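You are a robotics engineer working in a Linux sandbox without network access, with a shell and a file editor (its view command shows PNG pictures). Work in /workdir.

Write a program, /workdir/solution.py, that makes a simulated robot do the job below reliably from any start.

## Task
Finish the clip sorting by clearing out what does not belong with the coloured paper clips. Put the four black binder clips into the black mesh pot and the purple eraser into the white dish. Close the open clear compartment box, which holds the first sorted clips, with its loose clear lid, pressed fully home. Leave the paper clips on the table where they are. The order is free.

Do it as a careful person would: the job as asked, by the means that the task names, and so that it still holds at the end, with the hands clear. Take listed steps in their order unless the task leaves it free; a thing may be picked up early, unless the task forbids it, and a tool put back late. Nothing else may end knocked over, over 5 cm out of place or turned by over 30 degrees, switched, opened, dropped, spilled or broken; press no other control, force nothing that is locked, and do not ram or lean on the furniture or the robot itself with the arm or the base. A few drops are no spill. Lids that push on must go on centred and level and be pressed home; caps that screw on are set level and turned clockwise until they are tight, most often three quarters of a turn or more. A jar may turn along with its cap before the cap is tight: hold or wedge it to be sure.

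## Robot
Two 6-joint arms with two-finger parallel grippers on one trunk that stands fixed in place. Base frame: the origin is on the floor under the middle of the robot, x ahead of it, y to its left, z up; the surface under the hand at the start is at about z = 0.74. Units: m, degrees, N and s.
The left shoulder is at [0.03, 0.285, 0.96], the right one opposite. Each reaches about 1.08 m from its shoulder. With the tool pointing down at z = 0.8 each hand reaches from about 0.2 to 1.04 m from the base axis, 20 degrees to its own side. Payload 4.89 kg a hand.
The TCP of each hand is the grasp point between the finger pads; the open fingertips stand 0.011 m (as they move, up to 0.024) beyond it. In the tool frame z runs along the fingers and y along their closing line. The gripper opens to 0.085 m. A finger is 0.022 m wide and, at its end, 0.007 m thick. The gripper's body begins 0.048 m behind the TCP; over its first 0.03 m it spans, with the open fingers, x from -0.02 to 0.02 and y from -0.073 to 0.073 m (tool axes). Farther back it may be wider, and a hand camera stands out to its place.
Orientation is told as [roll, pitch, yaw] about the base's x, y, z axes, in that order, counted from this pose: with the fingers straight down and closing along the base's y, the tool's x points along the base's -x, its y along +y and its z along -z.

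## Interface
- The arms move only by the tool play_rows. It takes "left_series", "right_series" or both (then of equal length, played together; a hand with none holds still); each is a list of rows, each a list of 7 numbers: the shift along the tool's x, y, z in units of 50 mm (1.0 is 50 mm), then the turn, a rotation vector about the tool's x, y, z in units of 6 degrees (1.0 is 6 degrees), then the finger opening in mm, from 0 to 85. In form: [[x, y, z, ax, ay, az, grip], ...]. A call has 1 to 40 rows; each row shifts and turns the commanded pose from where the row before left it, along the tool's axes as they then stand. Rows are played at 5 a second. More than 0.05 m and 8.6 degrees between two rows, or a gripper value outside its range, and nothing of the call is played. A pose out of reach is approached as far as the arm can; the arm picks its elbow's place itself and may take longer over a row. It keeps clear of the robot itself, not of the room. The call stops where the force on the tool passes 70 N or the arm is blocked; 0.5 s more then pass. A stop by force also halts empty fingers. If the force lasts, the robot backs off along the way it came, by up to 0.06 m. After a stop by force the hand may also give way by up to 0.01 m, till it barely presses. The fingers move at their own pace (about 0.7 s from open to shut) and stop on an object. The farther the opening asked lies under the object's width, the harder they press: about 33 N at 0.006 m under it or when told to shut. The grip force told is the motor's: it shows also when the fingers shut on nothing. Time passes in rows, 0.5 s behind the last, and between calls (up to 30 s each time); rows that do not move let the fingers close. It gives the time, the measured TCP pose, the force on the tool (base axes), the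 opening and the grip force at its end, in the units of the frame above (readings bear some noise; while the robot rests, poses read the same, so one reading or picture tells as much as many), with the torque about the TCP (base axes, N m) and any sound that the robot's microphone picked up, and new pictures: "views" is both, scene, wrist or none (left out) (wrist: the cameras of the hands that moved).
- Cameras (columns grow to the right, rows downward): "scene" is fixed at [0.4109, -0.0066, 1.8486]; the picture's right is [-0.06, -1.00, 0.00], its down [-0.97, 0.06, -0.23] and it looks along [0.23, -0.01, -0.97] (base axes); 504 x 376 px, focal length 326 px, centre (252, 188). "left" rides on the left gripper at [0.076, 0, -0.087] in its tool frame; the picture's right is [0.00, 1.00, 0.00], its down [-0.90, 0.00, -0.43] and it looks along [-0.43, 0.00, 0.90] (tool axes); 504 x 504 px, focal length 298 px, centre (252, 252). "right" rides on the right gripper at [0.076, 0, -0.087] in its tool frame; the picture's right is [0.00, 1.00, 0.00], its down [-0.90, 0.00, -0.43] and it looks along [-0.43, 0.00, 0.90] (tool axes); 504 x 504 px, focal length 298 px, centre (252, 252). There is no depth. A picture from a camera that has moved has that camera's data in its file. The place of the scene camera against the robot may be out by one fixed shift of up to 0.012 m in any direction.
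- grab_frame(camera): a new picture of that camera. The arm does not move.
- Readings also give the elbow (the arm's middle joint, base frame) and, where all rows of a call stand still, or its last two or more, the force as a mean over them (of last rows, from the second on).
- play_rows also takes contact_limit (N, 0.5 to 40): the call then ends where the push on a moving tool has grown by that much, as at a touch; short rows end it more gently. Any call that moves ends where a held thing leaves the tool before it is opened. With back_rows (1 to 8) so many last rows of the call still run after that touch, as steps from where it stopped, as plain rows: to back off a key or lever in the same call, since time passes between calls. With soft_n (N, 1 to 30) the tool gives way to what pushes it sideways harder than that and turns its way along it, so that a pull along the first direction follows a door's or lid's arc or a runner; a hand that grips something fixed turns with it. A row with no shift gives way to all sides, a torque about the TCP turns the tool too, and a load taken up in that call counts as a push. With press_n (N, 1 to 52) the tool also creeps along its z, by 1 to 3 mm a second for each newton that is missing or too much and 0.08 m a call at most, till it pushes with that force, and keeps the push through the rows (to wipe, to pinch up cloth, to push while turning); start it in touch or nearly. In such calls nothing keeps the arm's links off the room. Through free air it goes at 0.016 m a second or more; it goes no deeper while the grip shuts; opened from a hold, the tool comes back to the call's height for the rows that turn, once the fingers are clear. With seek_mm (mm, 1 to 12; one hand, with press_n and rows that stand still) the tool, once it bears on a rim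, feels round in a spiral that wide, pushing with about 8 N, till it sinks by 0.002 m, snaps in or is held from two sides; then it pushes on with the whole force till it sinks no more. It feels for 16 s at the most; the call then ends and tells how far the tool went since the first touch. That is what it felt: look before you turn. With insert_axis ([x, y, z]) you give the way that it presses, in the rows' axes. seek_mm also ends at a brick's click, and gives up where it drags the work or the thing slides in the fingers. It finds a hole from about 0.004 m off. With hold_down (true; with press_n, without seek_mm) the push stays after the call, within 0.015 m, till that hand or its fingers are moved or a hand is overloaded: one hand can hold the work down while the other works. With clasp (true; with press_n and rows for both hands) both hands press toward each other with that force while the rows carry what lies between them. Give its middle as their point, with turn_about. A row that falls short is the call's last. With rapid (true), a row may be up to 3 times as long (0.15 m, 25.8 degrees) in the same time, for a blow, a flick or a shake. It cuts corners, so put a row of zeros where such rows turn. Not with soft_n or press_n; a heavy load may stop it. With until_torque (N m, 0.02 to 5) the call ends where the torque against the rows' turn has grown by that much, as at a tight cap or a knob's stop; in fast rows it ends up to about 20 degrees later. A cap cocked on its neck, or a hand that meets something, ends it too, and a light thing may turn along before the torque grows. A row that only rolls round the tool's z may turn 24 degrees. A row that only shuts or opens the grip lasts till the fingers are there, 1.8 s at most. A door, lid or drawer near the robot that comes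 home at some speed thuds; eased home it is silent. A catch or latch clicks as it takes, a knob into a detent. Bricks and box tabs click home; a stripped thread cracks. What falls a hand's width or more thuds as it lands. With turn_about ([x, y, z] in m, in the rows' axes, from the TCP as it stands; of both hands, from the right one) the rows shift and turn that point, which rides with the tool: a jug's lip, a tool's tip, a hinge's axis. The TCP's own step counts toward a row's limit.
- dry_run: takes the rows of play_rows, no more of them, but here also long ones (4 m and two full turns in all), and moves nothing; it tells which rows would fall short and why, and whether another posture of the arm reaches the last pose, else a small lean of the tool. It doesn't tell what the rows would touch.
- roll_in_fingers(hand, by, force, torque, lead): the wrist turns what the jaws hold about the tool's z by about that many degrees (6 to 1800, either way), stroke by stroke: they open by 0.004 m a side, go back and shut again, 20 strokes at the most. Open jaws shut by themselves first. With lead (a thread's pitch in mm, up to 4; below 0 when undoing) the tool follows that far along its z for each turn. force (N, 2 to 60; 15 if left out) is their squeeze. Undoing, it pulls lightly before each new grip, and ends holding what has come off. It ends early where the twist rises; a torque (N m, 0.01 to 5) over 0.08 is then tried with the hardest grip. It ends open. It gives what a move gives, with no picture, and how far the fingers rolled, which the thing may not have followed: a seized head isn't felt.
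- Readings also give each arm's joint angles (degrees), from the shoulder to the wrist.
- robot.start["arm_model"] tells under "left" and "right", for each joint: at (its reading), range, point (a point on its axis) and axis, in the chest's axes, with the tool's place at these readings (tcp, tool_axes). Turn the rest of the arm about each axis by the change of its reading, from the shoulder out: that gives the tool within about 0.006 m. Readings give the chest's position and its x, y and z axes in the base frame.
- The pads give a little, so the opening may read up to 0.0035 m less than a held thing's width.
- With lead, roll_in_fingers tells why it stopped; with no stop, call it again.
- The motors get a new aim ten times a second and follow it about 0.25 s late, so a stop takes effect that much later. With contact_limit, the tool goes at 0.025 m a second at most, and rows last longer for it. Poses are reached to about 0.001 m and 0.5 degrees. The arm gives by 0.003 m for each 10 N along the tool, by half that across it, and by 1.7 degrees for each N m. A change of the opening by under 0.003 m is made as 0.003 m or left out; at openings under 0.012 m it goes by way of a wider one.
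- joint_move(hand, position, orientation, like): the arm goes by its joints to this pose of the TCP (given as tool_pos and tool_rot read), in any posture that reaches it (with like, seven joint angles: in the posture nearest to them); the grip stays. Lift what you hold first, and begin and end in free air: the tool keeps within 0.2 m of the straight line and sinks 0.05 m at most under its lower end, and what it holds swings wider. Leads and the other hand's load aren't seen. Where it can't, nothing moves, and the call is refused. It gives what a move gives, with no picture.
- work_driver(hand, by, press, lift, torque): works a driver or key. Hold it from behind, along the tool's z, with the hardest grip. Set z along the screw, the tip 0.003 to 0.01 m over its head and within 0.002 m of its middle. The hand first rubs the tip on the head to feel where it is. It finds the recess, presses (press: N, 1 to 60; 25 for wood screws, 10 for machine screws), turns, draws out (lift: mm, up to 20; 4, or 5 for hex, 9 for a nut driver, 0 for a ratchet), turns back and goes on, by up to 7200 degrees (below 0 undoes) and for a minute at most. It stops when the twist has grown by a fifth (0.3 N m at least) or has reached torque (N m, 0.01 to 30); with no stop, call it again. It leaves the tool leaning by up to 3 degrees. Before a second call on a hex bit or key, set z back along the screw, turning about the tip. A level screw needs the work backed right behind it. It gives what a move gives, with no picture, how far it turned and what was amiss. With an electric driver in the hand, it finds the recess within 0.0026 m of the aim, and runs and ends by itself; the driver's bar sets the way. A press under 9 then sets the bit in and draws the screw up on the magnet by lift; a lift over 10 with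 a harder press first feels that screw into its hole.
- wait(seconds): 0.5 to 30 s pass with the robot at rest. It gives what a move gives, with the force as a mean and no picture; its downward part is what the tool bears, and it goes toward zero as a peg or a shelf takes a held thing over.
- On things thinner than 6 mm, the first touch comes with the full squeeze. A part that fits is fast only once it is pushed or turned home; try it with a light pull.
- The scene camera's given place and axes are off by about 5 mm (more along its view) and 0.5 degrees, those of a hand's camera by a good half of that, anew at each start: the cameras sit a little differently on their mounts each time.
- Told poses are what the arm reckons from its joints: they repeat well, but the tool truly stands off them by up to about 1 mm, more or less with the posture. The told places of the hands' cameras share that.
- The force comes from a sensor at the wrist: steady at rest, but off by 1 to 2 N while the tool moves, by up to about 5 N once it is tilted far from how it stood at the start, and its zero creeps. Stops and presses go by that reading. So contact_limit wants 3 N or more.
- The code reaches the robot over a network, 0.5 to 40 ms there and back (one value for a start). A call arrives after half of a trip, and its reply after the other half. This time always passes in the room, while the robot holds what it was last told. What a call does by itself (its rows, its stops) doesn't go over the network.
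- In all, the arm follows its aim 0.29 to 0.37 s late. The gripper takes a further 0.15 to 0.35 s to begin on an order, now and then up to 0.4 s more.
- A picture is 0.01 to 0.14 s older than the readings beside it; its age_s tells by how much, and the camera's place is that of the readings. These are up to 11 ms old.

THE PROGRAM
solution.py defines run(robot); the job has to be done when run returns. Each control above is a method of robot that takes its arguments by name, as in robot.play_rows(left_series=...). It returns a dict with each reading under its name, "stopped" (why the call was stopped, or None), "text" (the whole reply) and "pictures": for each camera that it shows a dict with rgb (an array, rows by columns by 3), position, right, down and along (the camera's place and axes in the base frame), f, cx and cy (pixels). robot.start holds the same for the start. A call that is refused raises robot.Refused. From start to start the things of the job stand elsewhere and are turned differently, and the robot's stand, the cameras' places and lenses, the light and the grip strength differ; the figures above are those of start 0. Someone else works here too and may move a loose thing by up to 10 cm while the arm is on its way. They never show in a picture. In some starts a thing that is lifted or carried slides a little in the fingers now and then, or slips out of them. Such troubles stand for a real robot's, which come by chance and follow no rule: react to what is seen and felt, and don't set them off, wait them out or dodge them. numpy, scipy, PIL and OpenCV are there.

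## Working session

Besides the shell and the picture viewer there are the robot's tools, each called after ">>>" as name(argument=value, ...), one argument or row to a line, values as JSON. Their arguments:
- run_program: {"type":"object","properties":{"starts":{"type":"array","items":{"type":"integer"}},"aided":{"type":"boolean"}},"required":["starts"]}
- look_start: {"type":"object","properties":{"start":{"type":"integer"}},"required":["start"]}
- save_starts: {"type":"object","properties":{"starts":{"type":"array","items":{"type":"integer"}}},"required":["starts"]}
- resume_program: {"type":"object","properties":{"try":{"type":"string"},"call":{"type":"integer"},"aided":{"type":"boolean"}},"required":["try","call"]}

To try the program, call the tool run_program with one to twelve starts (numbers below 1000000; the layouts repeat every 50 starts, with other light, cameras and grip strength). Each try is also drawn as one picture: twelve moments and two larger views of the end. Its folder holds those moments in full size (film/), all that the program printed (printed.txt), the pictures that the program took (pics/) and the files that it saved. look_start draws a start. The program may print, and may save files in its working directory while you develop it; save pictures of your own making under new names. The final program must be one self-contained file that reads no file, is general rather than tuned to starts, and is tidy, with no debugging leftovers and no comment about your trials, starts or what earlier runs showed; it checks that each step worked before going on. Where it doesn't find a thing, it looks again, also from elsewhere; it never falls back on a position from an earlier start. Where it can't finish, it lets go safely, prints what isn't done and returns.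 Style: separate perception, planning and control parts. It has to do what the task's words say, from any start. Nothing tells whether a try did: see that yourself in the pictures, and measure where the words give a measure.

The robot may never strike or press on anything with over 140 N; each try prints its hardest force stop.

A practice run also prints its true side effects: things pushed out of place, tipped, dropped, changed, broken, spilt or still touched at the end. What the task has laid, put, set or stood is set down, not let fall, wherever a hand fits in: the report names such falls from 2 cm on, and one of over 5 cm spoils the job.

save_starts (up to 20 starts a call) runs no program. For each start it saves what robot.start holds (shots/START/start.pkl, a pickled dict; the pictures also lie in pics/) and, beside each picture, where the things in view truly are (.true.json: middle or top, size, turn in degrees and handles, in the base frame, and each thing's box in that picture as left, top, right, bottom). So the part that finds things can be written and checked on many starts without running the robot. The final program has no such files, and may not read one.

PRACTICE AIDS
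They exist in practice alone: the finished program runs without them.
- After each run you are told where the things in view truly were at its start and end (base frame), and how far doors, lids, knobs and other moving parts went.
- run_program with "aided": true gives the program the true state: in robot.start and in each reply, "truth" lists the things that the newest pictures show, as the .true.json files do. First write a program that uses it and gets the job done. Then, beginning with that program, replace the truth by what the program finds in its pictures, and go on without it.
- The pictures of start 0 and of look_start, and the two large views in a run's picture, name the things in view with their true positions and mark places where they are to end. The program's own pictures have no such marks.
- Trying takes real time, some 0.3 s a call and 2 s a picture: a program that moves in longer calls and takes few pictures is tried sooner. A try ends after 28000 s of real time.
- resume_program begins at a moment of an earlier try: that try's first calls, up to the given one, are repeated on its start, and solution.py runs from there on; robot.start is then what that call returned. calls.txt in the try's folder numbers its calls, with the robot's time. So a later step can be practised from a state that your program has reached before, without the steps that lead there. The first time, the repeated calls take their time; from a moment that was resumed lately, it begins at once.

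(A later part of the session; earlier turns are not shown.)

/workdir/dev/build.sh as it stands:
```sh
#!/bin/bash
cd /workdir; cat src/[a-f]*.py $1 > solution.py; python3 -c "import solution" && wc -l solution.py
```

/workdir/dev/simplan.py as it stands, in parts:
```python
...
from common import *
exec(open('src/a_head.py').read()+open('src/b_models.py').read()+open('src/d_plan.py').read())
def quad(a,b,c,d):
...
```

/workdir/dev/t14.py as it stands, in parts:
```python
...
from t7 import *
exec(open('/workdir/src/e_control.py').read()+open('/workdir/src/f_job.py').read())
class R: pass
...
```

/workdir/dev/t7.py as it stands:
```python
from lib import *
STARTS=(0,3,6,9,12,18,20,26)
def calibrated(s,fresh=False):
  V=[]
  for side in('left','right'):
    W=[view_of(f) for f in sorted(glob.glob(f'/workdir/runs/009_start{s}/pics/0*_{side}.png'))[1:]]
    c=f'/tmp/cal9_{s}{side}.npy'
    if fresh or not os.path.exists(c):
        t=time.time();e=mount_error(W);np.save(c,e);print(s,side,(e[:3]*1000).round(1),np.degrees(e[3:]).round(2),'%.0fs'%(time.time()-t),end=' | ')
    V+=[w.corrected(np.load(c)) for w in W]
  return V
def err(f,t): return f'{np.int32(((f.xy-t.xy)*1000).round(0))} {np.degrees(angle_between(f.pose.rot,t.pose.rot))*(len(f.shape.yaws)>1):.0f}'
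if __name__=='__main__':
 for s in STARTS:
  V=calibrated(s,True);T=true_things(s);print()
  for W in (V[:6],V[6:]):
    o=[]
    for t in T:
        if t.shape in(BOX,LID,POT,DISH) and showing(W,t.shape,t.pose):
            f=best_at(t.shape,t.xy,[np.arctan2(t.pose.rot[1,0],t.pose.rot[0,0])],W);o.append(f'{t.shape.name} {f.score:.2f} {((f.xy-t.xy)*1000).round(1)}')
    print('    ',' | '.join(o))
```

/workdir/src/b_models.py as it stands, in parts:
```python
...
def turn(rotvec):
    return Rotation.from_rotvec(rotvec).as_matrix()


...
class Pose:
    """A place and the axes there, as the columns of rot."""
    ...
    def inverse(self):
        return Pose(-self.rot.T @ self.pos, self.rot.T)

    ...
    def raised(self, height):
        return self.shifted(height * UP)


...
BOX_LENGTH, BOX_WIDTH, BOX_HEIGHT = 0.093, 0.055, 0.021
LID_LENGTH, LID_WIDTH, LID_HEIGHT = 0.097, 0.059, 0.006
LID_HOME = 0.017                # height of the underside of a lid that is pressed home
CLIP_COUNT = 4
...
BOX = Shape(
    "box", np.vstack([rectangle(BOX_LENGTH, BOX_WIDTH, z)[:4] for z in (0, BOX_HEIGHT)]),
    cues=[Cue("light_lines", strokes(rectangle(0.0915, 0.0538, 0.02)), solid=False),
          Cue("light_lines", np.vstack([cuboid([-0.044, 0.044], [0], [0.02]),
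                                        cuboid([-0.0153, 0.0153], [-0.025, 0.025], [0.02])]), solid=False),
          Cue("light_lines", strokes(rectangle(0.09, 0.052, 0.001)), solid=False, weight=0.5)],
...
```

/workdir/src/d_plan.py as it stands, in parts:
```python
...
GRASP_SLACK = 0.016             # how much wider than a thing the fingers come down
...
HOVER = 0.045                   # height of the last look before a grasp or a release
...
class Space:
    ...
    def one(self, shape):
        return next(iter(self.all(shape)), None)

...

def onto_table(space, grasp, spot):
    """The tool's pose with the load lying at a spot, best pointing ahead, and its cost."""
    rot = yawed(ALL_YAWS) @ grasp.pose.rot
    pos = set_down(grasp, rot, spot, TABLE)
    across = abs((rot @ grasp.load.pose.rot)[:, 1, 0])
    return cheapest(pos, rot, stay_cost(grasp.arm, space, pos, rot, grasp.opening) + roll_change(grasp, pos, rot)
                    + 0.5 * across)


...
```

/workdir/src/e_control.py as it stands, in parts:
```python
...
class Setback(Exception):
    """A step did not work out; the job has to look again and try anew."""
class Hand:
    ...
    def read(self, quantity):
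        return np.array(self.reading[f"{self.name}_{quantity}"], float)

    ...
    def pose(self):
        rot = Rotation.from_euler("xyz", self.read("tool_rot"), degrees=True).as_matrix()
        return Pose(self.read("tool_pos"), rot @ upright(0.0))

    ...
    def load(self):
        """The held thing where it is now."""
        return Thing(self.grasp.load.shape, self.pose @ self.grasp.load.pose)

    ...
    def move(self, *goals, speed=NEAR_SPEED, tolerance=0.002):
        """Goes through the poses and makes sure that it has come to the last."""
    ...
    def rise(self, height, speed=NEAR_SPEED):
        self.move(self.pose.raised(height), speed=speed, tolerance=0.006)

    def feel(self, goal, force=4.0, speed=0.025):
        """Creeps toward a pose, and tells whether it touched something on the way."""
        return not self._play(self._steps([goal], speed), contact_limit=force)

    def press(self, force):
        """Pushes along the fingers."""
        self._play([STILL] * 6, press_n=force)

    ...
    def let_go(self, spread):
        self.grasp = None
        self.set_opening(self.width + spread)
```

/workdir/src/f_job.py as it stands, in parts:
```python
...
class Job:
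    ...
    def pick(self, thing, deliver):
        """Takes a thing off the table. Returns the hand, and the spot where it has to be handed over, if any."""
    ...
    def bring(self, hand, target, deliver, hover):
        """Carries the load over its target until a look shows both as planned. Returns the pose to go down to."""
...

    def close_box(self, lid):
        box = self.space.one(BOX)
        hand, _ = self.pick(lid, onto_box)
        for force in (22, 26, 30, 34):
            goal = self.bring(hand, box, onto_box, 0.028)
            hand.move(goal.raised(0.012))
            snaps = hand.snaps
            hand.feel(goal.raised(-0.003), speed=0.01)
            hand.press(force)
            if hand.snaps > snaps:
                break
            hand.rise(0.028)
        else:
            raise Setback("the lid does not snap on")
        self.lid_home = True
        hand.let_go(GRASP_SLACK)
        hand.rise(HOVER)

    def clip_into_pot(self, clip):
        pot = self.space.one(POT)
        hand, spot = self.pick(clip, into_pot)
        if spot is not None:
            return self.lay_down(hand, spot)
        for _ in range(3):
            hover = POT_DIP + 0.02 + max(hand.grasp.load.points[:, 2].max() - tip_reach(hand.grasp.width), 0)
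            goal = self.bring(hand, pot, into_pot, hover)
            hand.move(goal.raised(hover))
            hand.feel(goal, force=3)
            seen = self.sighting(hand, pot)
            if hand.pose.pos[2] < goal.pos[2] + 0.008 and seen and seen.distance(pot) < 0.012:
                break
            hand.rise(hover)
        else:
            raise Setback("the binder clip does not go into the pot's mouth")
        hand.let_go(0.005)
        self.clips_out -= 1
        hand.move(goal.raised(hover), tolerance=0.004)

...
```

```bash
cd /workdir; ls runs; grep -h "^X" runs/014*/log.txt; cat dev/lidlog.sh dev/t15.py dev/looks.py dev/lib.py dev/wall.py
```

```text
002_start1
004_start0
005_start0
006_start0
007_start0
008_start0
008_start12
008_start3
008_start6
008_start7
008_start9
009_start0
009_start12
009_start18
009_start20
009_start26
009_start3
009_start6
009_start9
010_start0
010_start3
011_start51
011_start52
011_start54
011_start55
011_start56
011_start57
011_start58
011_start59
012_start55
013_start55
013_start57
014_start55
014_start56
X 0 [1 1] [0.  0.9 0. ] -0.5 corner True -0.3 level False 1.1 seat True 1.2 box [0.4904 0.0504] load [ 0.5 -0.8 20.1] [-0.6  0.1]
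X 1 [-1 -1] [ 0.9 -0.4  0. ] -0.1 corner True -1.0 level False 0.7 seat True 0.7 box [0.4936 0.0457] load [ 0.4 -0.5 20.3] [-0.4  0.1]
X 2 [ 1 -1] [ 0.7 -0.2  0. ] 0.1 corner True -0.4 level False 1.5 seat True 1.5 box [0.4902 0.0515] load [ 0.4 -0.8 19.8] [-0.4  0.1]
X 3 [-1  1] [-0.9  0.5  0. ] 0.1 corner True -0.7 level False 1.1 seat True 1.2 box [0.4867 0.047 ] load [ 0.7 -0.8 20.2] [-0.5  0.1]
X 4 [1 1] [-0.3  0.6  0. ] -0.3 corner True -0.4 level False 1.6 seat True 1.5 box [0.49   0.0509] load [ 0.8 -0.8 20.1] [-0.7  0.1]
X 5 [-1 -1] [-0.1 -0.7  0. ] -0.1 corner True -0.4 level False 1.2 seat True 1.3 box [0.4931 0.0467] load [ 0.5 -0.8 19.9] [-0.6  0.1]
X 6 [ 1 -1] [-0.6 -0.5  0. ] 0.4 corner True -0.3 level False 1.9 seat True 1.7 box [0.4894 0.0522] load [ 0.8 -0.6 19.7] [-0.5  0.1]
X 7 [-1  1] [-0.4 -0.   0. ] 0.7 corner True -0.8 level False 1.0 seat True 1.1 box [0.4882 0.0491] load [ 0.5 -0.8 20.1] [-0.5  0.1]
X 8 [1 1] [0.9 0.4 0. ] 0.1 corner True 0.0 level False 1.6 seat True 1.4 box [0.4899 0.0532] load [ 0.2 -0.8 19.9] [-0.7  0.1]
X 9 [-1 -1] [-0.4 -0.7  0. ] 0.7 corner True -0.9 level False 1.2 seat True 1.1 box [0.492  0.0509] load [ 0.5 -0.7 20.3] [-0.7  0.1]
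X 10 [ 1 -1] [ 0.  -0.8  0. ] 0.2 corner True -0.8 level False 1.4 seat True 1.5 box [0.4897 0.0533] load [ 0.7 -0.6 19.9] [-0.5  0.1]
X 11 [-1  1] [0.6 0.2 0. ] 0.6 corner True -0.5 level False 1.3 seat True 1.1 box [0.4881 0.051 ] load [ 0.5 -0.7 20.2] [-0.7  0.1]
X 0 [1 1] [0.  0.9 0. ] -0.5 corner False -1.9 level False 0.4 seat True -0.0 box [0.3399 0.0499] load [ 0.   0.2 21.4] [-1.1 -0. ]
X 1 [-1 -1] [ 0.9 -0.4  0. ] -0.1 corner True -2.6 level False -0.4 seat True -0.2 box [0.3436 0.0454] load [ 0.2  0.1 21.5] [-0.9 -0. ]
X 2 [ 1 -1] [ 0.7 -0.2  0. ] 0.1 corner False -2.2 level False -0.4 seat True -0.5 box [0.34   0.0501] load [ 0.6 -0.1 21.7] [-1.2 -0. ]
X 3 [-1  1] [-0.9  0.5  0. ] 0.1 corner True -2.0 level False -0.4 seat True -0.3 box [0.3354 0.0466] load [ 0.4 -0.3 21.3] [-0.6 -0. ]
X 4 [1 1] [-0.3  0.6  0. ] -0.3 corner False -2.4 level False -0.5 seat True -0.4 box [0.3382 0.0504] load [ 0.6 -0.3 21.5] [-0.8 -0. ]
X 5 [-1 -1] [-0.1 -0.7  0. ] -0.1 corner False -2.1 level False -0.2 seat True -0.0 box [0.3413 0.0455] load [ 0.2 -0.  21.3] [-1.2 -0. ]
X 6 [ 1 -1] [-0.6 -0.5  0. ] 0.4 corner False -1.9 level False 0.0 seat True -0.2 box [0.3381 0.0497] load [ 0.4 -0.  21.8] [-1.4 -0. ]
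X 7 [-1  1] [-0.4 -0.   0. ] 0.7 corner True -1.7 level False -0.6 seat True -0.8 box [0.3356 0.0462] load [-0.1 -0.2 21.9] [-1.5 -0. ]
X 8 [1 1] [0.9 0.4 0. ] 0.1 corner False -2.0 level False 0.2 seat True -0.1 box [0.3378 0.0477] load [ 0.  -0.3 21.8] [-1.3 -0. ]
X 9 [-1 -1] [-0.4 -0.7  0. ] 0.7 corner False -2.2 level False -0.3 seat True -0.3 box [0.3393 0.0457] load [-0.1 -0.2 21.7] [-1.3 -0. ]
X 10 [ 1 -1] [ 0.  -0.8  0. ] 0.2 corner True -2.0 level False 0.3 seat True 0.2 box [0.3369 0.0479] load [ 0.3  0.2 21.7] [-1.4 -0. ]
X 11 [-1  1] [0.6 0.2 0. ] 0.6 corner False -2.5 level True 2.7 seat True 2.8 box [0.3356 0.0443] load [-0.1  0.2 22. ] [-1.5 -0. ]
#!/bin/bash
# lid part of a log
awk '/plan_transfer lid/{on=1} /plan_transfer binder|SETBACK/{if(on)print; on=0} on' $1/log.txt | grep -v "plan_path\|pic \|truth pen\|truth bind\|truth weig\|truth eras" | sed 's/stopped in row.*/STOP/; s/(left hand)//; s/{.contact_limit.: 4.0}/feel/' | cut -c1-150
from wall import *
import re,ast
run=sys.argv[1];s=int(run.split('start')[1]);arms=arms_of(s);off=offset(s%50)
room,bare,err=pickle.load(open(run+'/map.pkl','rb'));tm=TableMap(room.astype(np.float32),bare)
last={}
for l in open(run+'/log.txt'):
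    m=re.match(r"  #(\d+) t\S+ (\w) rows\d+ (?:\{.*?\})? (\[.*?\]) (\[.*?\])",l)
    if not m: continue
    a=arms[m[2]=='r'];p=pose_of(ast.literal_eval(m[3]),ast.literal_eval(m[4]))
    if m[2] in last:
        pos,rot=between(a,last[m[2]],p,np.linspace(0,1,30))
        g=wall_gaps(a,pos,rot,off);b=allballs(a,pos,rot);r=tm.room_around(b[...,:3])-b[...,3]
        if g.min()<0.07:
            i,k=np.unravel_index(g.argmin(),g.shape);print(m[1],m[2],'gap %.3f ball %d at'%(g.min(),k),b[i,k].round(2),'share',i,'map %.3f / min %.3f'%(r[i,k],r.min()))
    last[m[2]]=p
from wall import *
import re,ast
SH={s.name:s for s in (CLIP,ERASER,POT,DISH,BOX,LID)}
def parse_thing(txt):
    m=re.match(r"(\D+?) (-?\d\.\d+) (\[.*?\]) (\[.*?\])",txt)
    return m and Thing(SH[m[1]],Pose(np.array(ast.literal_eval(m[3])),Rotation.from_euler('ZYX',ast.literal_eval(m[4]),degrees=True).as_matrix()),float(m[2]))
def looks(run):
    """list of dicts: call, view, fits [(kind,thing)], truth lines"""
    err=dict(zip(('left','right'),pickle.load(open(run+'/map.pkl','rb'))[2]))
    files={s:iter(sorted(glob.glob(f'{run}/pics/*_{s}.png'))[1:]) for s in err};w={'l':0.085,'r':0.085};out=[]
    for l in open(run+'/log.txt'):
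        m=re.match(r"  #\d+ t\S+ (\w) rows.* w(\d\.\d+) ",l)
        if m: w[m[1]]=float(m[2])
        m=re.match(r"  #(\d+) pic (\w+)",l)
        if m:
            f=next(files[m[2]],None);o=w[m[2][0]];e=err[m[2]]
            out.append(dict(call=int(m[1]),side=m[2],get=(lambda f=f,o=o,e=e:view_of(f,o).corrected(e)),fits=[],truth=[]))
        m=re.match(r"(find_\w+) (.*)",l)
        if m: out[-1]['fits'].append((m[1],parse_thing(m[2])))
        if l.startswith('      truth'): out[-1]['truth'].append(l.strip()[6:])
    return out
if __name__=='__main__':
    ims=[]
    for a in sys.argv[1:]:
        run,calls=a.split(':');L={l['call']:l for l in looks('runs/'+run)}
        for c in calls.split(','):
            l=L[int(c)];v=l['get']();T=[t for k,t in l['fits'] if t]
            im=zoom(v,T[0],0.06,340,T[1:]) if T else cv2.resize(v.rgb[...,::-1],(340,340))
            cv2.putText(im,f"{c} "+' '.join('%.2f'%t.score for t in T),(3,14),0,0.5,(0,255,255),1);ims.append(im)
    mont(ims,4,'view/g.png',1)
import sys,glob,time; sys.path.insert(0,'/workdir/dev')
from common import *
from mont import mont
exec(''.join(open(f).read() for f in sorted(glob.glob('/workdir/src/*.py')) if f.split('/')[-1][0] in 'abcd'))
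CAM_AXES=Rotation.from_matrix(np.column_stack([[0,1,0],[-0.902,0,-0.432],[-0.432,0,0.902]])).as_matrix()
def view_of(path,opening=0.085):
    p=loadpic(path)
    R=Rotation.from_matrix(np.column_stack([p['right'],p['down'],p['along']])).as_matrix()@CAM_AXES.T
    v=View(p,Pose(p['position']-R@CAMERA_IN_TOOL,R),opening);v.path=path
    return v
def thing_of(t):
    c=np.array(t['centre']);y=np.radians(t.get('yaw',0));n=t['name']
    if n=='binder clip':
        y+=np.pi/2;return Thing(CLIP,CLIP.lying(c[:2]-0.016*np.array([np.cos(y),np.sin(y)]),y))
    sh={'eraser':ERASER,'pen pot':POT,'weighing dish':DISH,'compartment box':BOX,'box lid':LID}.get(n)
    if sh is BOX: c=c+0.003*np.array([np.cos(y),np.sin(y),0])
    return Thing(sh,sh.lying(c[:2],y)) if sh else None
def true_things(s):
    T=[x for x in map(thing_of,truth(s%50)) if x]
    if not any(t.shape is LID for t in T): T.append(Thing(LID,LID.lying(np.array([0.54,-0.06])+offset(s%50)[:2],np.pi/2)))
    return T
def draw(v,things,k=2):
    im=cv2.resize(v.rgb[...,::-1],None,fx=k,fy=k,interpolation=cv2.INTER_CUBIC)
    for t in things:
        for c in t.shape.cues:
            uv=((v.camera.project(t.pose.apply(c.points))+0.5)*k-0.5)*8
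            if c.solid: cv2.polylines(im,[cv2.convexHull(np.int32(uv))],True,(0,255,0),1,cv2.LINE_AA,3)
            else: cv2.polylines(im,list(np.int32(uv).reshape(-1,2,2)),False,(255,0,0),1,cv2.LINE_AA,3)
    return im
def zoom(v,t,r=0.07,n=400,others=(),bare=False):
    c=t.points.mean(0);uv=v.camera.project(c);h=v.camera.scale(c)*r;k=n/(2*h)
    im=cv2.warpAffine(v.rgb,np.array([[1/k,0,uv[0]-h],[0,1/k,uv[1]-h]]),(n,n),flags=cv2.INTER_CUBIC|cv2.WARP_INVERSE_MAP)[...,::-1].copy()
    for q in (() if bare else (t,*others)):
        for c in q.shape.cues:
            p=(v.camera.project(q.pose.apply(c.points))-uv+h)*k*8
            if c.solid: cv2.polylines(im,[cv2.convexHull(np.int32(p))],True,(0,255,0),1,cv2.LINE_AA,3)
            else: cv2.polylines(im,list(np.int32(p).reshape(-1,2,2)),False,(255,0,0),1,cv2.LINE_AA,3)
    return im
def u8(a,k=255): return (np.asarray(a)*k).clip(0,255).astype(np.uint8)
from lib import *
from scipy.spatial import cKDTree
def quad(a,b,c,d):
    a,b,c,d=map(np.array,(a,b,c,d));u=np.linspace(0,1,60)[:,None,None];v=np.linspace(0,1,60)[None,:,None]
    return ((a*(1-u)+b*u)*(1-v)+(d*(1-u)+c*u)*v).reshape(-1,3)
WALL=cKDTree(np.vstack([quad((0.73,0.405,0.74),(0.96,0.365,0.74),(0.966,0.40,1.16),(0.738,0.44,1.16)),quad((0.959,0.34,0.74),(1.287,0.265,0.74),(1.29,0.30,1.155),(0.966,0.375,1.155)),quad((0.83,-0.518,0.74),(1.24,-0.518,0.74),(1.24,-0.515,1.13),(0.83,-0.515,1.13)),quad((0.83,-0.518,0.74),(0.83,-0.76,0.74),(0.83,-0.76,1.13),(0.83,-0.515,1.13))]))
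def allballs(arm,pos,rot,opening=0.085):
    return np.concatenate([arm.links(pos,rot)[1],carried(hand_balls(opening),pos,rot),carried(finger_balls(opening),pos,rot)],1)
def wall_gaps(arm,pos,rot,off,opening=0.085):
    b=allballs(arm,pos,rot,opening)
    return WALL.query(b[...,:3]-off)[0]-b[...,3]
def arms_of(s):
    d=start(s%50);return [Arm(d['arm_model'][k],np.array(d['chest position'])) for k in('left','right')]
def pose_of(p,r): return Pose(np.array(p,float),Rotation.from_euler('xyz',r,degrees=True).as_matrix()@upright(0.0))
```

```bash
cd /workdir; python3 - <<'E'
import re
p='src/d_plan.py';s=open(p).read()
s=s.replace('''def onto_table(space, grasp, spot):''','''def at_corner(home, corner, dip, outward, height):
    """The lid off its home: one corner (a pair of signs) dipped by a share, shifted toward it, and raised."""
    pivot = np.array([*(corner * [BOX_LENGTH / 2, BOX_WIDTH / 2]), LID_DEPTH])
    rot = turn(dip * np.radians([-5.5 * corner[1], 3 * corner[0], 0]))
    return home @ Pose(pivot - rot @ pivot + [*(outward * corner), height], rot)


def onto_table(space, grasp, spot):''')
open(p,'w').write(s)
p='src/b_models.py';s=open(p).read()
s=s.replace('''LID_HOME = 0.017 ''','''LID_DEPTH = 0.0048              # of the hollow under its top
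LID_HOME = 0.017 ''')
open(p,'w').write(s)
p='src/f_job.py';s=open(p).read()
a=s.index('    def close_box');b=s.index('    def clip_into_pot')
s=s[:a]+'''    def seat_lid(self, hand, home, corner):
        """Hooks the lid over a corner of the box, which lines the two up, and levels it. Tells whether it sits."""
        def tool(dip, outward, height):
            return at_corner(home, corner, dip, outward, height) @ hand.grasp.load.pose.inverse()

        hand.move(tool(1, 0.0025, 0.008))
        if not hand.feel(tool(1, 0.0025, -0.006), force=3, speed=0.005):
            return False
        height = hand.pose.pos[2] - tool(1, 0.0025, 0).pos[2] + 0.0014
        hand.move(tool(1, 0.0025, height), tool(1, -0.0015, height), speed=0.006)
        if hand.feel(tool(0, -0.0045, height), speed=0.003):
            return False
        touched = hand.feel(hand.pose.raised(-0.005), force=3, speed=0.005)
        return touched and hand.pose.pos[2] < tool(0, 0, height).pos[2] + 0.0017

    def close_box(self, lid):
        box = self.space.one(BOX)
        hand, _ = self.pick(lid, onto_box)
        force = 23
        for corner in np.array([(1, 1), (-1, -1), (1, -1), (-1, 1), (1, 1)]):
            goal = self.bring(hand, box, onto_box, 0.028)
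            snaps = hand.snaps
            if self.seat_lid(hand, goal @ hand.grasp.load.pose, corner):
                hand.press(force)
                force += 4
            if hand.snaps > snaps:
                break
            hand.rise(0.028)
        else:
            raise Setback("the lid does not snap on")
        self.lid_home = True
        hand.let_go(GRASP_SLACK)
        hand.rise(HOVER)

'''+s[b:]
open(p,'w').write(s)
E
dev/build.sh dev/trace.py; grep -n "SETBACK\|STOCK\|plan_transfer" runs/011_start58/log.txt | cut -c1-220; cat runs/011_start58/printed.txt
```

```text
1548 solution.py
44:STOCK 26s 
55:plan_transfer lid 0.83 [0.5399, -0.0605, 0.74] [89.9, 0.0, 0.0] -> side 1.0 w0.059 c0.0/0.0 axis[ 0.  0. -1.] relay None 0.0s
92:plan_transfer binder clip 0.88 [0.6455, 0.0044, 0.7469] [-94.6, 8.0, 0.0] -> side -1.0 w0.032 c0.0/0.0 axis[ 0.  0. -1.] relay None 0.0s
104:plan_transfer binder clip 0.88 [0.6618, 0.0729, 0.7469] [-98.1, 8.0, 0.0] -> side 1.0 w0.032 c0.0/0.0 axis[ 0.  0. -1.] relay None 0.0s
140:plan_transfer binder clip 0.80 [0.7584, -0.0532, 0.7469] [118.0, 8.0, 0.0] -> side -1.0 w0.032 c0.0/0.0 axis[ 0.  0. -1.] relay None 0.0s
177:plan_transfer binder clip 0.73 [0.8662, -0.1211, 0.7469] [-176.8, 8.0, 0.0] -> side -1.0 w0.032 c0.0/0.0 axis[ 0.  0. -1.] relay None 0.0s
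192:SETBACK the binder clip slipped from the fingers
239:STOCK 23s 
247:plan_transfer binder clip 0.85 [0.6079, -0.1322, 0.7469] [164.6, 8.0, 0.0] -> side -1.0 w0.032 c0.0/0.0 axis[ 0.  0. -1.] relay None 0.0s
283:plan_transfer binder clip 0.90 [0.8083, 0.2224, 0.7469] [-176.4, 8.0, 0.0] -> side 1.0 w0.032 c0.4/0.4 axis[ 0.26  0.02 -0.97] relay None 0.0s
303:SETBACK the binder clip slipped from the fingers
348:STOCK 23s 
355:plan_transfer binder clip 0.86 [0.565, -0.2553, 0.7469] [-170.2, 8.0, 0.0] -> None 0.1s
356:SETBACK the binder clip cannot be reached
401:STOCK 23s 
408:plan_transfer binder clip 0.81 [0.5649, -0.2549, 0.7469] [-169.3, 8.0, 0.0] -> None 0.1s
409:SETBACK the binder clip cannot be reached
454:STOCK 22s 
461:plan_transfer binder clip 0.85 [0.5646, -0.2547, 0.7469] [-169.3, 8.0, 0.0] -> None 0.1s
462:SETBACK the binder clip cannot be reached
507:STOCK 24s 
514:plan_transfer binder clip 0.86 [0.5648, -0.2554, 0.7469] [-170.1, 8.0, 0.0] -> None 0.1s
515:SETBACK the binder clip cannot be reached
560:STOCK 24s 
567:plan_transfer eraser 0.00 [0.76, 0.14, 0.746] [-177.2, 0.0, 0.0] -> side -1.0 w0.022 c0.4/0.7 axis[ 0.34  0.02 -0.94] relay None 0.3s
568:plan_transfer eraser 0.99 [0.9006, 0.2508, 0.746] [-102.2, 0.0, 0.0] -> side 1.0 w0.022 c1.0/4.8 axis[ 0.11  0.49 -0.87] relay [0.76 0.14] 1.6s
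586:SETBACK the eraser slipped from the fingers
631:STOCK 21s 
638:plan_transfer eraser 0.98 [0.7826, 0.1549, 0.746] [-165.6, 0.0, 0.0] -> side -1.0 w0.022 c0.7/0.9 axis[ 0.41  0.11 -0.91] relay None 0.3s
712:STOCK 19s 
761:STOCK 21s 
810:STOCK 21s 
Looking again, since the binder clip slipped from the fingers.
Looking again, since the binder clip slipped from the fingers.
Looking again, since the binder clip cannot be reached.
Looking again, since the binder clip cannot be reached.
Looking again, since the binder clip cannot be reached.
Looking again, since the binder clip cannot be reached.
Looking again, since the eraser slipped from the fingers.
Not done: binder clips not known to be in the pot: 1.
```

```bash
cd /workdir; ls runs/011_start58 runs/011_start58/film; grep -n "SETBACK\|STOCK\|plan_transfer" runs/011_start55/log.txt | cut -c1-220; ls runs/011_start55
```

```text
runs/011_start58:
calls.txt
film
film.png
log.txt
map.pkl
map1.pkl
map10.pkl
map11.pkl
map2.pkl
map3.pkl
map4.pkl
map5.pkl
map6.pkl
map7.pkl
map8.pkl
map9.pkl
pics
printed.txt
solution.py

runs/011_start58/film:
00_0s.png
01_27s.png
02_103s.png
03_138s.png
04_187s.png
05_267s.png
06_349s.png
07_495s.png
08_635s.png
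09_804s.png
10_1111s.png
11_1192s.png
44:STOCK 29s 
55:plan_transfer lid 0.79 [0.5386, -0.1093, 0.74] [90.0, 0.0, 0.0] -> side 1.0 w0.059 c0.0/0.0 axis[ 0.  0. -1.] relay None 0.0s
131:SETBACK the lid does not snap on
183:STOCK 26s 
194:plan_transfer lid 0.81 [0.5956, 0.0787, 0.74] [0.2, 0.0, 0.0] -> side 1.0 w0.059 c0.0/3.1 axis[ 0.  0. -1.] relay None 0.0s
233:plan_transfer binder clip 0.90 [0.6177, -0.0442, 0.7469] [110.7, 8.0, -0.0] -> side -1.0 w0.032 c0.0/0.0 axis[ 0.  0. -1.] relay None 0.1s
269:plan_transfer binder clip 0.74 [0.8178, -0.0722, 0.7469] [-148.1, 8.0, 0.0] -> side -1.0 w0.032 c0.0/0.0 axis[ 0.  0. -1.] relay None 0.0s
307:plan_transfer binder clip 0.80 [0.8955, -0.1345, 0.7469] [48.8, 8.0, 0.0] -> side -1.0 w0.032 c0.0/0.0 axis[ 0.  0. -1.] relay None 0.0s
343:plan_transfer binder clip 0.86 [0.8418, 0.194, 0.7469] [-59.6, 8.0, 0.0] -> side 1.0 w0.032 c0.0/0.0 axis[ 0.  0. -1.] relay None 0.0s
383:plan_transfer eraser 0.95 [0.7229, -0.0937, 0.746] [-2.3, 0.0, 0.0] -> side -1.0 w0.022 c0.4/0.6 axis[ 0.34 -0.01 -0.94] relay None 0.4s
469:STOCK 22s 
calls.txt
film
film.png
log.txt
map.pkl
map1.pkl
map2.pkl
map3.pkl
pics
printed.txt
solution.py
```

```bash
cd /workdir; sed -n '283,356p' runs/011_start58/log.txt | cut -c1-200 | grep -v "pic \|truth" | head -50; sed -n '177,193p' runs/011_start58/log.txt | cut -c1-200; sed -n '568,587p' runs/011_start58/log.txt | cut -c1-200
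```

```text
plan_transfer binder clip 0.90 [0.8083, 0.2224, 0.7469] [-176.4, 8.0, 0.0] -> side 1.0 w0.032 c0.4/0.4 axis[ 0.26  0.02 -0.97] relay None 0.0s
plan_path [[0.34, -0.42, 1.2]] 0.2s
  #149 t355.8 r rows14  [0.3397, -0.4185, 1.2] [-0.1, -0.1, -0.6] w0.0851 F[-0.6, 0.3, -0.2] M[-0.05, -0.06, -0.04]  
plan_path [[0.8, 0.22, 0.81]] 0.2s
  #150 t361.1 l rows22  [0.8001, 0.2209, 0.8106] [0.1, -14.6, 3.2] w0.0851 F[0.2, 1.0, -0.6] M[-0.15, 0.02, -0.02]  
  #151 t362.0 l rows1  [0.8024, 0.2226, 0.8125] [-0.2, -15.3, 3.8] w0.0851 F[0.0, 1.3, -0.4] M[-0.19, -0.01, -0.04]  
find_again binder clip 0.96 [0.8084, 0.222, 0.7469] [-176.7, 8.0, 0.0] moved [ 0.1 -0.3  0. ] 0.1s
  #153 t363.4 l rows3  [0.8023, 0.2214, 0.794] [0.1, -14.6, 3.2] w0.0485 F[-0.1, 1.0, -0.1] M[-0.15, -0.02, -0.02]  
  #154 t366.9 l rows14 {'contact_limit': 4.0} [0.8029, 0.222, 0.7682] [0.3, -15.1, 3.2] w0.0485 F[-0.1, 0.8, 0.1] M[-0.13, 0.0, -0.01]  
  #155 t369.3 l rows2  [0.8028, 0.222, 0.7682] [-0.2, -15.3, 3.3] w0.032 F[0.0, 0.6, 0.4] M[-0.08, 0.03, 0.0]  
  #156 t371.2 l rows6  [0.8027, 0.2219, 0.8125] [-0.2, -15.3, 3.3] w0.032 F[0.3, 1.0, -0.2] M[-0.15, 0.06, -0.04]  
find_in_hand binder clip 0.90 [0.8093, 0.2218, 0.7915] [-176.8, 8.2, 0.4] slid [-1.1 -0.  -0. ] [-0.   0.   0.1] 0.1s
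plan_path [[0.75, -0.08, 0.81], [0.72, -0.14, 0.89], [0.56, -0.31, 0.89]] 0.1s
  #158 t379.5 l rows40  [0.6392, -0.2249, 0.8885] [0.5, 0.2, 30.4] w0.0208 F[0.1, 1.5, -0.5] M[-0.2, 0.02, -0.01] stopped in row 36 (left hand): the held thing left the tool; the commanded pose is now
SETBACK the binder clip slipped from the fingers
  #159 t381.4 l rows2  [0.6394, -0.2247, 0.8886] [0.4, 0.2, 30.5] w0.0267 F[0.2, 1.2, -0.4] M[-0.17, 0.03, 0.0]  
  #160 t382.4 l rows2  [0.6394, -0.2248, 0.8987] [0.4, 0.2, 30.5] w0.0267 F[0.4, 0.2, -0.6] M[-0.03, 0.05, -0.03]  
plan_path [[0.4, 0.36, 1.22]] 0.1s
  #161 t388.3 l rows25  [0.4004, 0.3604, 1.2194] [0.1, 0.1, -0.2] w0.0851 F[0.4, 0.8, -0.3] M[-0.1, 0.04, 0.0]  
  #163 t390.2 l rows6  [0.5599, 0.3196, 1.2199] [-0.1, -0.2, 0.2] w0.0851 F[0.5, 1.2, -0.4] M[-0.18, 0.06, -0.01]  
  #165 t392.8 l rows9  [0.58, 0.1004, 1.0802] [0.1, 0.1, -0.1] w0.0851 F[0.4, 0.9, -0.2] M[-0.14, 0.06, 0.0]  
  #167 t394.7 l rows6  [0.7494, 0.08, 1.0804] [0.0, 0.1, -0.1] w0.0851 F[0.3, 0.5, -0.3] M[-0.08, 0.03, -0.01]  
  #169 t396.1 l rows3  [0.8004, 0.08, 1.08] [0.1, -14.8, 0.3] w0.0851 F[0.2, 0.9, 0.0] M[-0.14, 0.03, -0.03]  
  #171 t400.6 l rows19  [0.6799, 0.0808, 1.0996] [-0.2, 0.5, 89.6] w0.0851 F[0.4, 0.7, -0.5] M[-0.08, 0.05, -0.01]  
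  #173 t408.2 l rows34  [0.4999, 0.1108, 0.9802] [0.2, 0.1, -79.7] w0.0851 F[0.3, 0.7, -0.6] M[-0.09, 0.03, 0.0]  
  #175 t412.2 l rows16  [0.3905, 0.1292, 1.0801] [0.0, 0.0, -0.1] w0.0851 F[0.1, 0.8, -0.2] M[-0.11, 0.0, -0.02]  
plan_path [[0.34, 0.42, 1.2]] 0.1s
  #177 t415.2 l rows11  [0.3402, 0.4196, 1.2009] [0.2, 0.0, 0.0] w0.0851 F[-0.1, 0.6, 0.0] M[-0.1, -0.04, 0.0]  
plan_path [[0.4, -0.36, 1.22]] 0.1s
  #178 t416.8 r rows3  [0.3996, -0.3592, 1.2199] [-0.1, 0.1, 0.4] w0.0851 F[-0.8, -0.1, -0.8] M[-0.02, -0.12, -0.04]  
  #180 t418.7 r rows6  [0.56, -0.3197, 1.2203] [-0.1, -0.2, 0.1] w0.0851 F[-0.5, 0.2, 0.0] M[-0.04, -0.07, -0.04]  
  #182 t421.3 r rows9  [0.5789, -0.1, 1.0807] [0.1, 0.2, -0.2] w0.0851 F[-0.1, 0.7, 0.1] M[-0.1, 0.0, -0.04]  
  #184 t423.2 r rows6  [0.7503, -0.0799, 1.0805] [0.3, 0.1, 0.3] w0.0851 F[-0.4, 0.5, -0.4] M[-0.1, -0.06, -0.04]  
  #186 t424.8 r rows3  [0.7999, -0.0799, 1.0799] [-0.2, -15.1, -0.2] w0.0851 F[-0.2, 0.4, -1.0] M[-0.04, -0.04, -0.05]  
  #188 t429.4 r rows19  [0.68, -0.0802, 1.1004] [0.0, -0.2, -89.9] w0.0851 F[-0.3, 0.8, -0.4] M[-0.11, -0.04, -0.02]  
  #190 t436.9 r rows34  [0.5006, -0.1099, 0.9795] [0.1, -0.3, 80.0] w0.0851 F[0.2, 1.3, 0.4] M[-0.19, 0.05, -0.04]  
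  #192 t440.9 r rows16  [0.3903, -0.13, 1.0791] [-0.3, 0.0, 0.1] w0.0851 F[0.2, 0.9, -0.3] M[-0.13, 0.04, -0.03]  
search pot [([0.55, -0.31], 0.85)] 1.1s
search dish [([1.05, -0.3], 0.98), ([0.77, -0.72], 0.78), ([0.78, -0.75], 0.65)] 0.6s
search box [([0.78, -0.74], 0.69), ([0.49, 0.1], 0.68)] 4.8s
eraser_lies_in False 0.0s
search eraser [([0.9, 0.25], 0.98), ([0.91, 0.27], 0.72)] 2.8s
search binder clip [([0.56, -0.26], 0.86), ([1.05, -0.27], 0.68)] 13.6s
STOCK 23s 
    pot 0.85 [0.5498, -0.3114, 0.74] [0.0, 0.0, 0.0] 
    dish 0.98 [1.0501, -0.3, 0.74] [0.0, 0.0, 0.0] 
    box 0.68 [0.4909, 0.0986, 0.74] [89.7, 0.0, 0.0] 
    eraser 0.98 [0.9005, 0.2506, 0.746] [-102.4, 0.0, 0.0] 
    binder clip 0.86 [0.565, -0.2553, 0.7469] [-170.2, 8.0, 0.0] 
    alike [([1.05, -0.27], 0.62)] in dish False out 1
plan_transfer binder clip 0.73 [0.8662, -0.1211, 0.7469] [-176.8, 8.0, 0.0] -> side -1.0 w0.032 c0.0/0.0 axis[ 0.  0. -1.] relay None 0.0s
plan_path [[0.64, -0.26, 0.89], [0.77, -0.18, 0.89], [0.86, -0.12, 0.81]] 0.1s
  #90 t224.8 r rows30  [0.8652, -0.1216, 0.8129] [-0.1, 0.0, 3.1] w0.0851 F[-0.7, -0.3, -0.5] M[0.02, -0.09, -0.02]  
  #91 pic right
      truth binder clip [0.85, -0.122, 0.748] 92.0 0
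find_again binder clip 0.81 [0.865, -0.1221, 0.7469] [-177.7, 8.0, 0.0] moved [-1.2 -0.9  0. ] 0.1s
  #92 t226.3 r rows3  [0.8631, -0.1227, 0.7925] [-0.1, -0.2, 2.5] w0.0485 F[-0.3, 0.7, -0.4] M[-0.1, -0.04, -0.01]  
  #93 t229.6 r rows13 {'contact_limit': 4.0} [0.8624, -0.1216, 0.7664] [-0.1, -0.1, 2.0] w0.0485 F[0.2, 0.3, 0.2] M[-0.06, 0.04, -0.01]  
  #94 t231.9 r rows2  [0.8624, -0.1216, 0.7664] [-0.1, -0.1, 2.0] w0.032 F[0.3, 0.2, 0.5] M[-0.05, 0.06, -0.01]  
  #95 t233.8 r rows6  [0.8625, -0.1216, 0.8115] [-0.1, -0.2, 2.0] w0.032 F[-0.9, 0.3, -0.1] M[-0.04, -0.13, -0.03]  
  #96 pic right
      truth binder clip [0.85, -0.122, 0.793] 92.0 0
find_in_hand binder clip 0.98 [0.8651, -0.1218, 0.7921] [-177.6, 7.4, -0.0] slid [-0.   0.3 -0.1] [-0.   0.7 -0.1] 0.1s
plan_path [[0.73, -0.11, 0.81], [0.69, -0.14, 0.88], [0.56, -0.31, 0.88]] 0.1s
  #97 t238.6 r rows25  [0.6329, -0.2158, 0.8846] [0.3, -0.1, -4.9] w0.0208 F[-0.1, -0.1, 0.3] M[0.01, 0.0, -0.03] stopped in row 19 (right hand): the held thing left the tool; the commanded pose is no
SETBACK the binder clip slipped from the fingers
  #98 t239.7 r rows2  [0.6333, -0.2157, 0.8845] [0.3, -0.1, -4.9] w0.0261 F[0.0, 0.2, -0.1] M[-0.04, 0.01, -0.02]  
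plan_transfer eraser 0.99 [0.9006, 0.2508, 0.746] [-102.2, 0.0, 0.0] -> side 1.0 w0.022 c1.0/4.8 axis[ 0.11  0.49 -0.87] relay [0.76 0.14] 1.6s
plan_path [[0.34, -0.42, 1.2]] 0.1s
  #330 t803.7 r rows11  [0.34, -0.4197, 1.2001] [0.2, 0.3, 0.0] w0.0851 F[-0.2, 0.8, 0.2] M[-0.13, -0.02, -0.03]  
plan_path [[0.51, 0.37, 0.98], [0.73, 0.3, 0.98], [0.9, 0.24, 0.81]] 0.1s
  #331 t812.1 l rows38  [0.8968, 0.2439, 0.81] [-0.4, 29.9, -102.4] w0.0851 F[0.3, -1.3, -0.5] M[0.21, 0.03, 0.0]  
  #332 t813.0 l rows1  [0.8987, 0.2442, 0.8133] [0.1, 30.2, -102.1] w0.0851 F[0.5, -1.2, -0.3] M[0.19, 0.05, 0.0]  
  #333 pic left
      truth eraser [0.899, 0.25, 0.746] -102.0 0
find_again eraser 0.94 [0.8985, 0.251, 0.746] [-102.6, 0.0, 0.0] moved [-2.   0.2  0. ] 0.1s
  #334 t815.1 l rows3  [0.8974, 0.2443, 0.7938] [-0.1, 30.1, -102.8] w0.038 F[0.5, -1.2, 0.3] M[0.15, 0.06, 0.02]  
  #335 t818.4 l rows13 {'contact_limit': 4.0} [0.8973, 0.2444, 0.7681] [-0.2, 30.1, -102.8] w0.038 F[0.8, -1.0, 0.0] M[0.15, 0.11, 0.05]  
  #336 t820.7 l rows2  [0.8972, 0.2445, 0.7683] [0.2, 29.7, -102.6] w0.0221 F[0.7, -1.5, 0.0] M[0.23, 0.07, 0.05]  
  #337 t822.6 l rows6  [0.8974, 0.2446, 0.8129] [0.2, 29.7, -102.6] w0.0221 F[0.3, -1.0, -0.5] M[0.16, 0.03, -0.01]  
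  #338 pic left
      truth eraser [0.899, 0.25, 0.79] -102.0 0
find_in_hand eraser 0.74 [0.8981, 0.2513, 0.791] [-102.5, 1.1, 0.4] slid [ 0.3 -0.7 -0.2] [ 0.   1.5 -0. ] 0.1s
plan_path [[0.9, 0.24, 0.81], [0.75, 0.14, 0.81], [0.75, 0.14, 0.81]] 0.1s
  #339 t826.4 l rows18  [0.7585, 0.1416, 0.8129] [0.1, 29.7, -174.8] w0.0125 F[0.0, 0.7, 0.3] M[-0.08, 0.06, -0.04] stopped in row 16 (left hand): the held thing left the tool; the commanded pose is n
SETBACK the eraser slipped from the fingers
  #340 t827.5 l rows2  [0.7586, 0.1413, 0.813] [0.1, 29.7, -174.8] w0.0175 F[-0.1, 0.6, 0.3] M[-0.08, 0.04, -0.04]  
```

View /workdir/runs/011_start58/film.png

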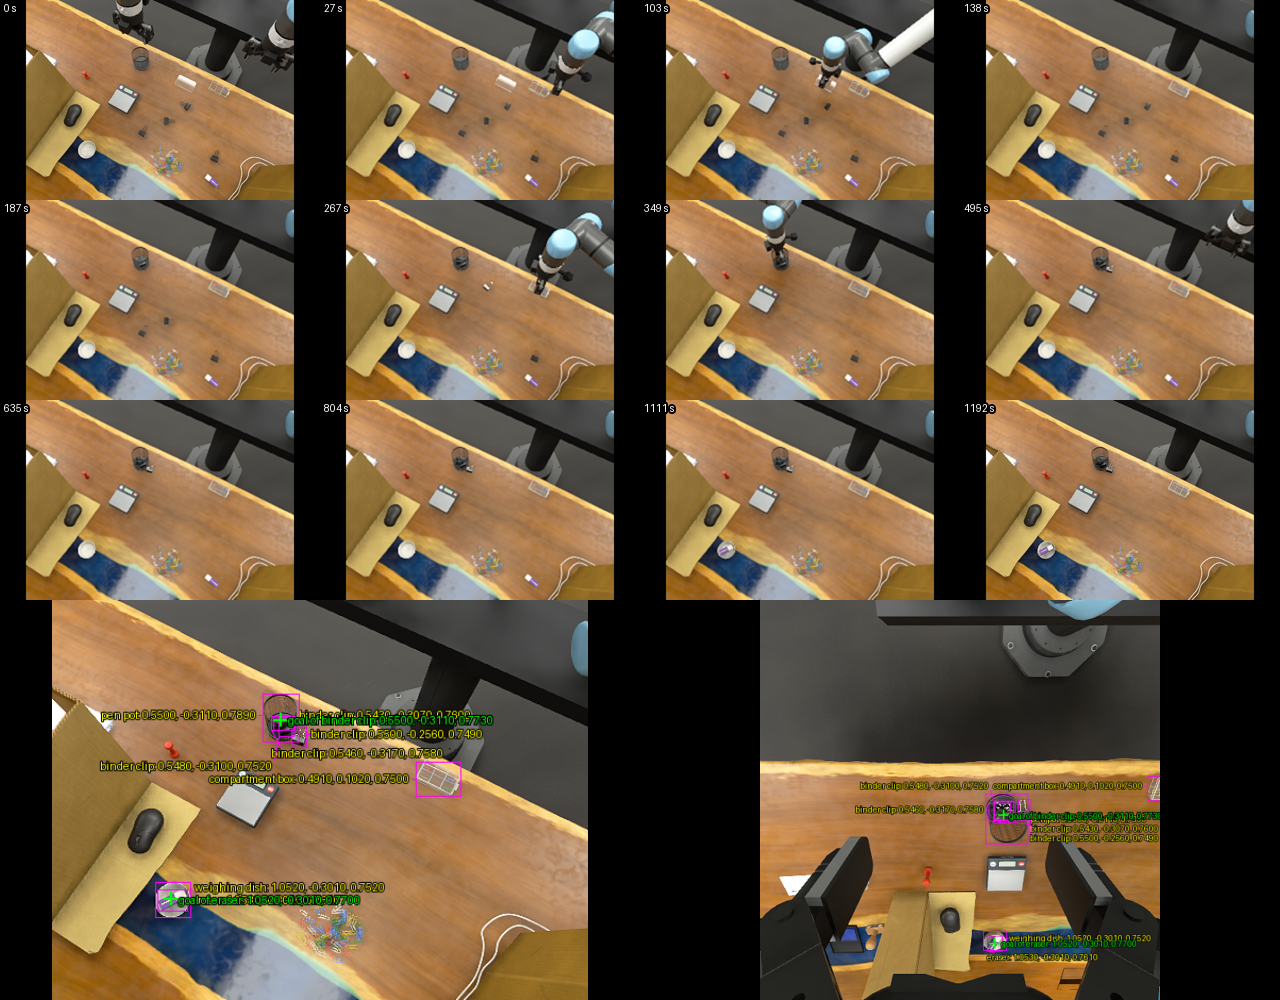

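```bash
cd /workdir; cat dev/t19.py dev/t17.py; sed -n '343,420p' runs/011_start55/log.txt | grep -v "truth\|pic " | cut -c1-170 | head -24; python3 dev/t15.py runs/011_start55
```

```text
from t17 import *
def show(M,off,k=3):
    im=cv2.resize(np.dstack([u8(M.bare/0.08),u8(M.bare>0,90),u8(M.room<0,200)]),None,fx=k,fy=k,interpolation=cv2.INTER_NEAREST)
    for l in (((0.73,0.405),(0.96,0.365)),((0.738,0.44),(0.966,0.40)),((0.959,0.34),(1.287,0.265)),((0.83,-0.518),(1.24,-0.518)),((0.83,-0.518),(0.83,-0.76))):
        c=TableMap.cells(np.array(l)+off[:2]).T[:,::-1]*k+k//2;cv2.polylines(im,[np.int32(c)],False,(255,255,255),1)
    return im[::-1,::-1][:105*k].copy()
ims=[]
for s in (0,3):
    for S in surveys_of(f'runs/010_start{s}')[:3]:
        V=[l['get']() for l in S];ims.append(show(map_table([V[:8],V[8:]]),offset(s)))
for s in STARTS[2:]:
    V=calibrated(s);ims.append(show(map_table([V[:6],V[6:]]),offset(s)))
mont(ims,3,'view/h.png',1)
# candidate dataset for clips from surveys
from looks import *
from t7 import calibrated,STARTS
def surveys_of(run):
    L=looks(run);out=[];cur=[]
    for l in L:
        if not l['fits'] and l['get']().tool.pos[2]>0.95: cur.append(l)
        else: cur=[]
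        if len(cur)==16: out.append(cur);cur=[]
    return out
def cands(views,T,clips):
    others=[t for t in T if t.shape in(POT,DISH,ERASER)]
    views=[v.without(*others) for v in views]
    found=[best_rest(CLIP,xy,yaws,views) for xy,yaws in likely_spots(CLIP,views,np.s_[:,:],14)]
    out=[]
    for f in found:
        d=min([f.distance(c) for c in clips]+[1])
        if f.score>0.45 and (d<0.008 or d>0.04): out.append((d<0.008,f.pose,f.score,showing(views,CLIP,f.pose)))
    return out
def crop(v,pose):
    # keep only what is needed
    return dict(cam=v.camera,clear=v.clear.astype(np.float16),**{k:getattr(v,k).astype(np.float16) for k in('colourless','black','wiry')})
if __name__=='__main__':
  D=[]
  for s in STARTS:
    T=true_things(s);D+=[(f'9_{s}',ok,(p.pos,p.rot),sc,[(v.path,v.camera.pose.pos,v.camera.pose.rot,v.opening) for v in V]) for ok,p,sc,V in cands(calibrated(s),T,[t for t in T if t.shape is CLIP])]
  for s in (0,3):
    T=true_things(s)
    for k,S in enumerate(surveys_of(f'runs/010_start{s}')[:6]):
        if s==0 and k==1: continue
        D+=[(f'10_{s}_{k}',ok,(p.pos,p.rot),sc,[(v.path,v.camera.pose.pos,v.camera.pose.rot,v.opening) for v in V]) for ok,p,sc,V in cands([l['get']() for l in S],T,[t for t in T if t.shape is CLIP and k==0])]
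  pickle.dump(D,open('/tmp/cands.pkl','wb'));print(len(D),sum(d[1] for d in D))
plan_transfer binder clip 0.86 [0.8418, 0.194, 0.7469] [-59.6, 8.0, 0.0] -> side 1.0 w0.032 c0.0/0.0 axis[ 0.  0. -1.] relay None 0.0s
plan_path [[0.34, -0.42, 1.2]] 0.2s
  #184 t409.1 r rows31  [0.3401, -0.4189, 1.2006] [0.1, 0.1, -0.4] w0.0853 F[0.0, 1.1, 0.1] M[-0.16, 0.0, -0.01]  
plan_path [[0.84, 0.19, 0.81]] 0.1s
  #185 t415.7 l rows29  [0.8419, 0.1922, 0.8108] [0.2, 0.0, 120.5] w0.0853 F[0.1, -0.4, 0.2] M[0.06, 0.02, -0.02]  
find_again binder clip 0.96 [0.8422, 0.1936, 0.7469] [-59.2, 8.0, -0.0] moved [ 0.3 -0.4  0. ] 0.1s
  #187 t417.0 l rows3  [0.8435, 0.1911, 0.7936] [0.2, 0.0, 120.5] w0.0479 F[0.5, -0.2, 0.7] M[0.02, 0.1, -0.01]  
  #188 t417.9 l rows1  [0.8431, 0.1925, 0.7924] [-0.3, -0.2, 121.0] w0.0479 F[0.2, -0.4, 0.0] M[0.05, 0.05, -0.02]  
  #189 t421.1 l rows13 {'contact_limit': 4.0} [0.8436, 0.192, 0.7667] [0.0, 0.2, 121.0] w0.0479 F[0.3, -0.3, 0.3] M[0.06, 0.05, -0.01]  
  #190 t422.8 l rows2  [0.8435, 0.192, 0.7668] [0.0, 0.2, 121.0] w0.032 F[0.4, -0.3, 0.5] M[0.07, 0.06, -0.01]  
  #191 t424.6 l rows6  [0.8432, 0.192, 0.8112] [0.0, 0.2, 121.0] w0.032 F[0.3, -0.2, -0.6] M[0.03, 0.05, -0.02]  
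find_in_hand binder clip 0.98 [0.843, 0.1942, 0.7925] [-59.2, 7.9, 0.0] slid [ 0.2 -1.4 -1.2] [ 0.   0.1 -0. ] 0.2s
plan_path [[0.67, -0.04, 0.81], [0.63, -0.09, 0.88], [0.49, -0.26, 0.88]] 0.1s
  #193 t432.4 l rows34  [0.4933, -0.2611, 0.8842] [-0.1, 0.2, 82.3] w0.032 F[0.7, -0.1, -0.6] M[0.02, 0.12, -0.03]  
find_in_hand binder clip 0.79 [0.4951, -0.259, 0.865] [-97.9, 8.1, 0.1] slid [-0.4 -0.4  0.6] [ 0.  -0.2 -0. ] 0.1s
search pot [([0.5, -0.27], 0.77)] 0.0s
find_again pot 0.77 [0.4956, -0.2694, 0.74] [0.0, 0.0, 0.0] moved [1.6 0.4 0. ] 0.1s
  #195 t433.5 l rows1  [0.4967, -0.2623, 0.884] [0.3, 0.0, 82.3] w0.032 F[-0.1, -0.3, 0.1] M[0.04, 0.01, -0.02]  
  #196 t437.0 l rows14 {'contact_limit': 3} [0.4966, -0.2623, 0.8377] [-0.1, -0.2, 82.7] w0.032 F[0.5, -0.3, 0.4] M[0.04, 0.08, -0.01]  
find_in_hand binder clip 0.73 [0.4979, -0.2597, 0.8186] [-97.8, 8.6, 0.1] slid [-0.2  0.5 -0.2] [-0.  -0.1  0.3] 0.1s
search pot [([0.49, -0.27], 0.79)] 0.1s
find_again pot 0.78 [0.4942, -0.2712, 0.74] [0.0, 0.0, 0.0] moved [-1.4 -1.8  0. ] 0.1s
  #198 t438.9 l rows2  [0.4966, -0.2623, 0.8379] [-0.1, -0.2, 82.7] w0.0371 F[0.3, -0.4, 0.6] M[0.06, 0.06, -0.01]  
  #199 t440.7 l rows6  [0.4964, -0.2626, 0.8833] [-0.1, -0.2, 82.7] w0.0371 F[0.2, -0.4, -0.2] M[0.06, 0.04, -0.03]  
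185 l gap -0.025 ball 3 at [0.72 0.36 1.08 0.05] share 27 map 0.108 / min 0.077
187 l gap -0.022 ball 3 at [0.76 0.35 1.04 0.05] share 29 map 0.076 / min 0.076
188 l gap -0.022 ball 3 at [0.76 0.35 1.04 0.05] share 0 map 0.076 / min 0.076
189 l gap -0.025 ball 3 at [0.76 0.35 1.01 0.05] share 29 map 0.077 / min 0.077
190 l gap -0.025 ball 3 at [0.76 0.35 1.01 0.05] share 0 map 0.077 / min 0.077
191 l gap -0.025 ball 3 at [0.76 0.35 1.01 0.05] share 0 map 0.077 / min 0.077
193 l gap -0.021 ball 3 at [0.76 0.35 1.05 0.05] share 0 map 0.077 / min 0.077
```

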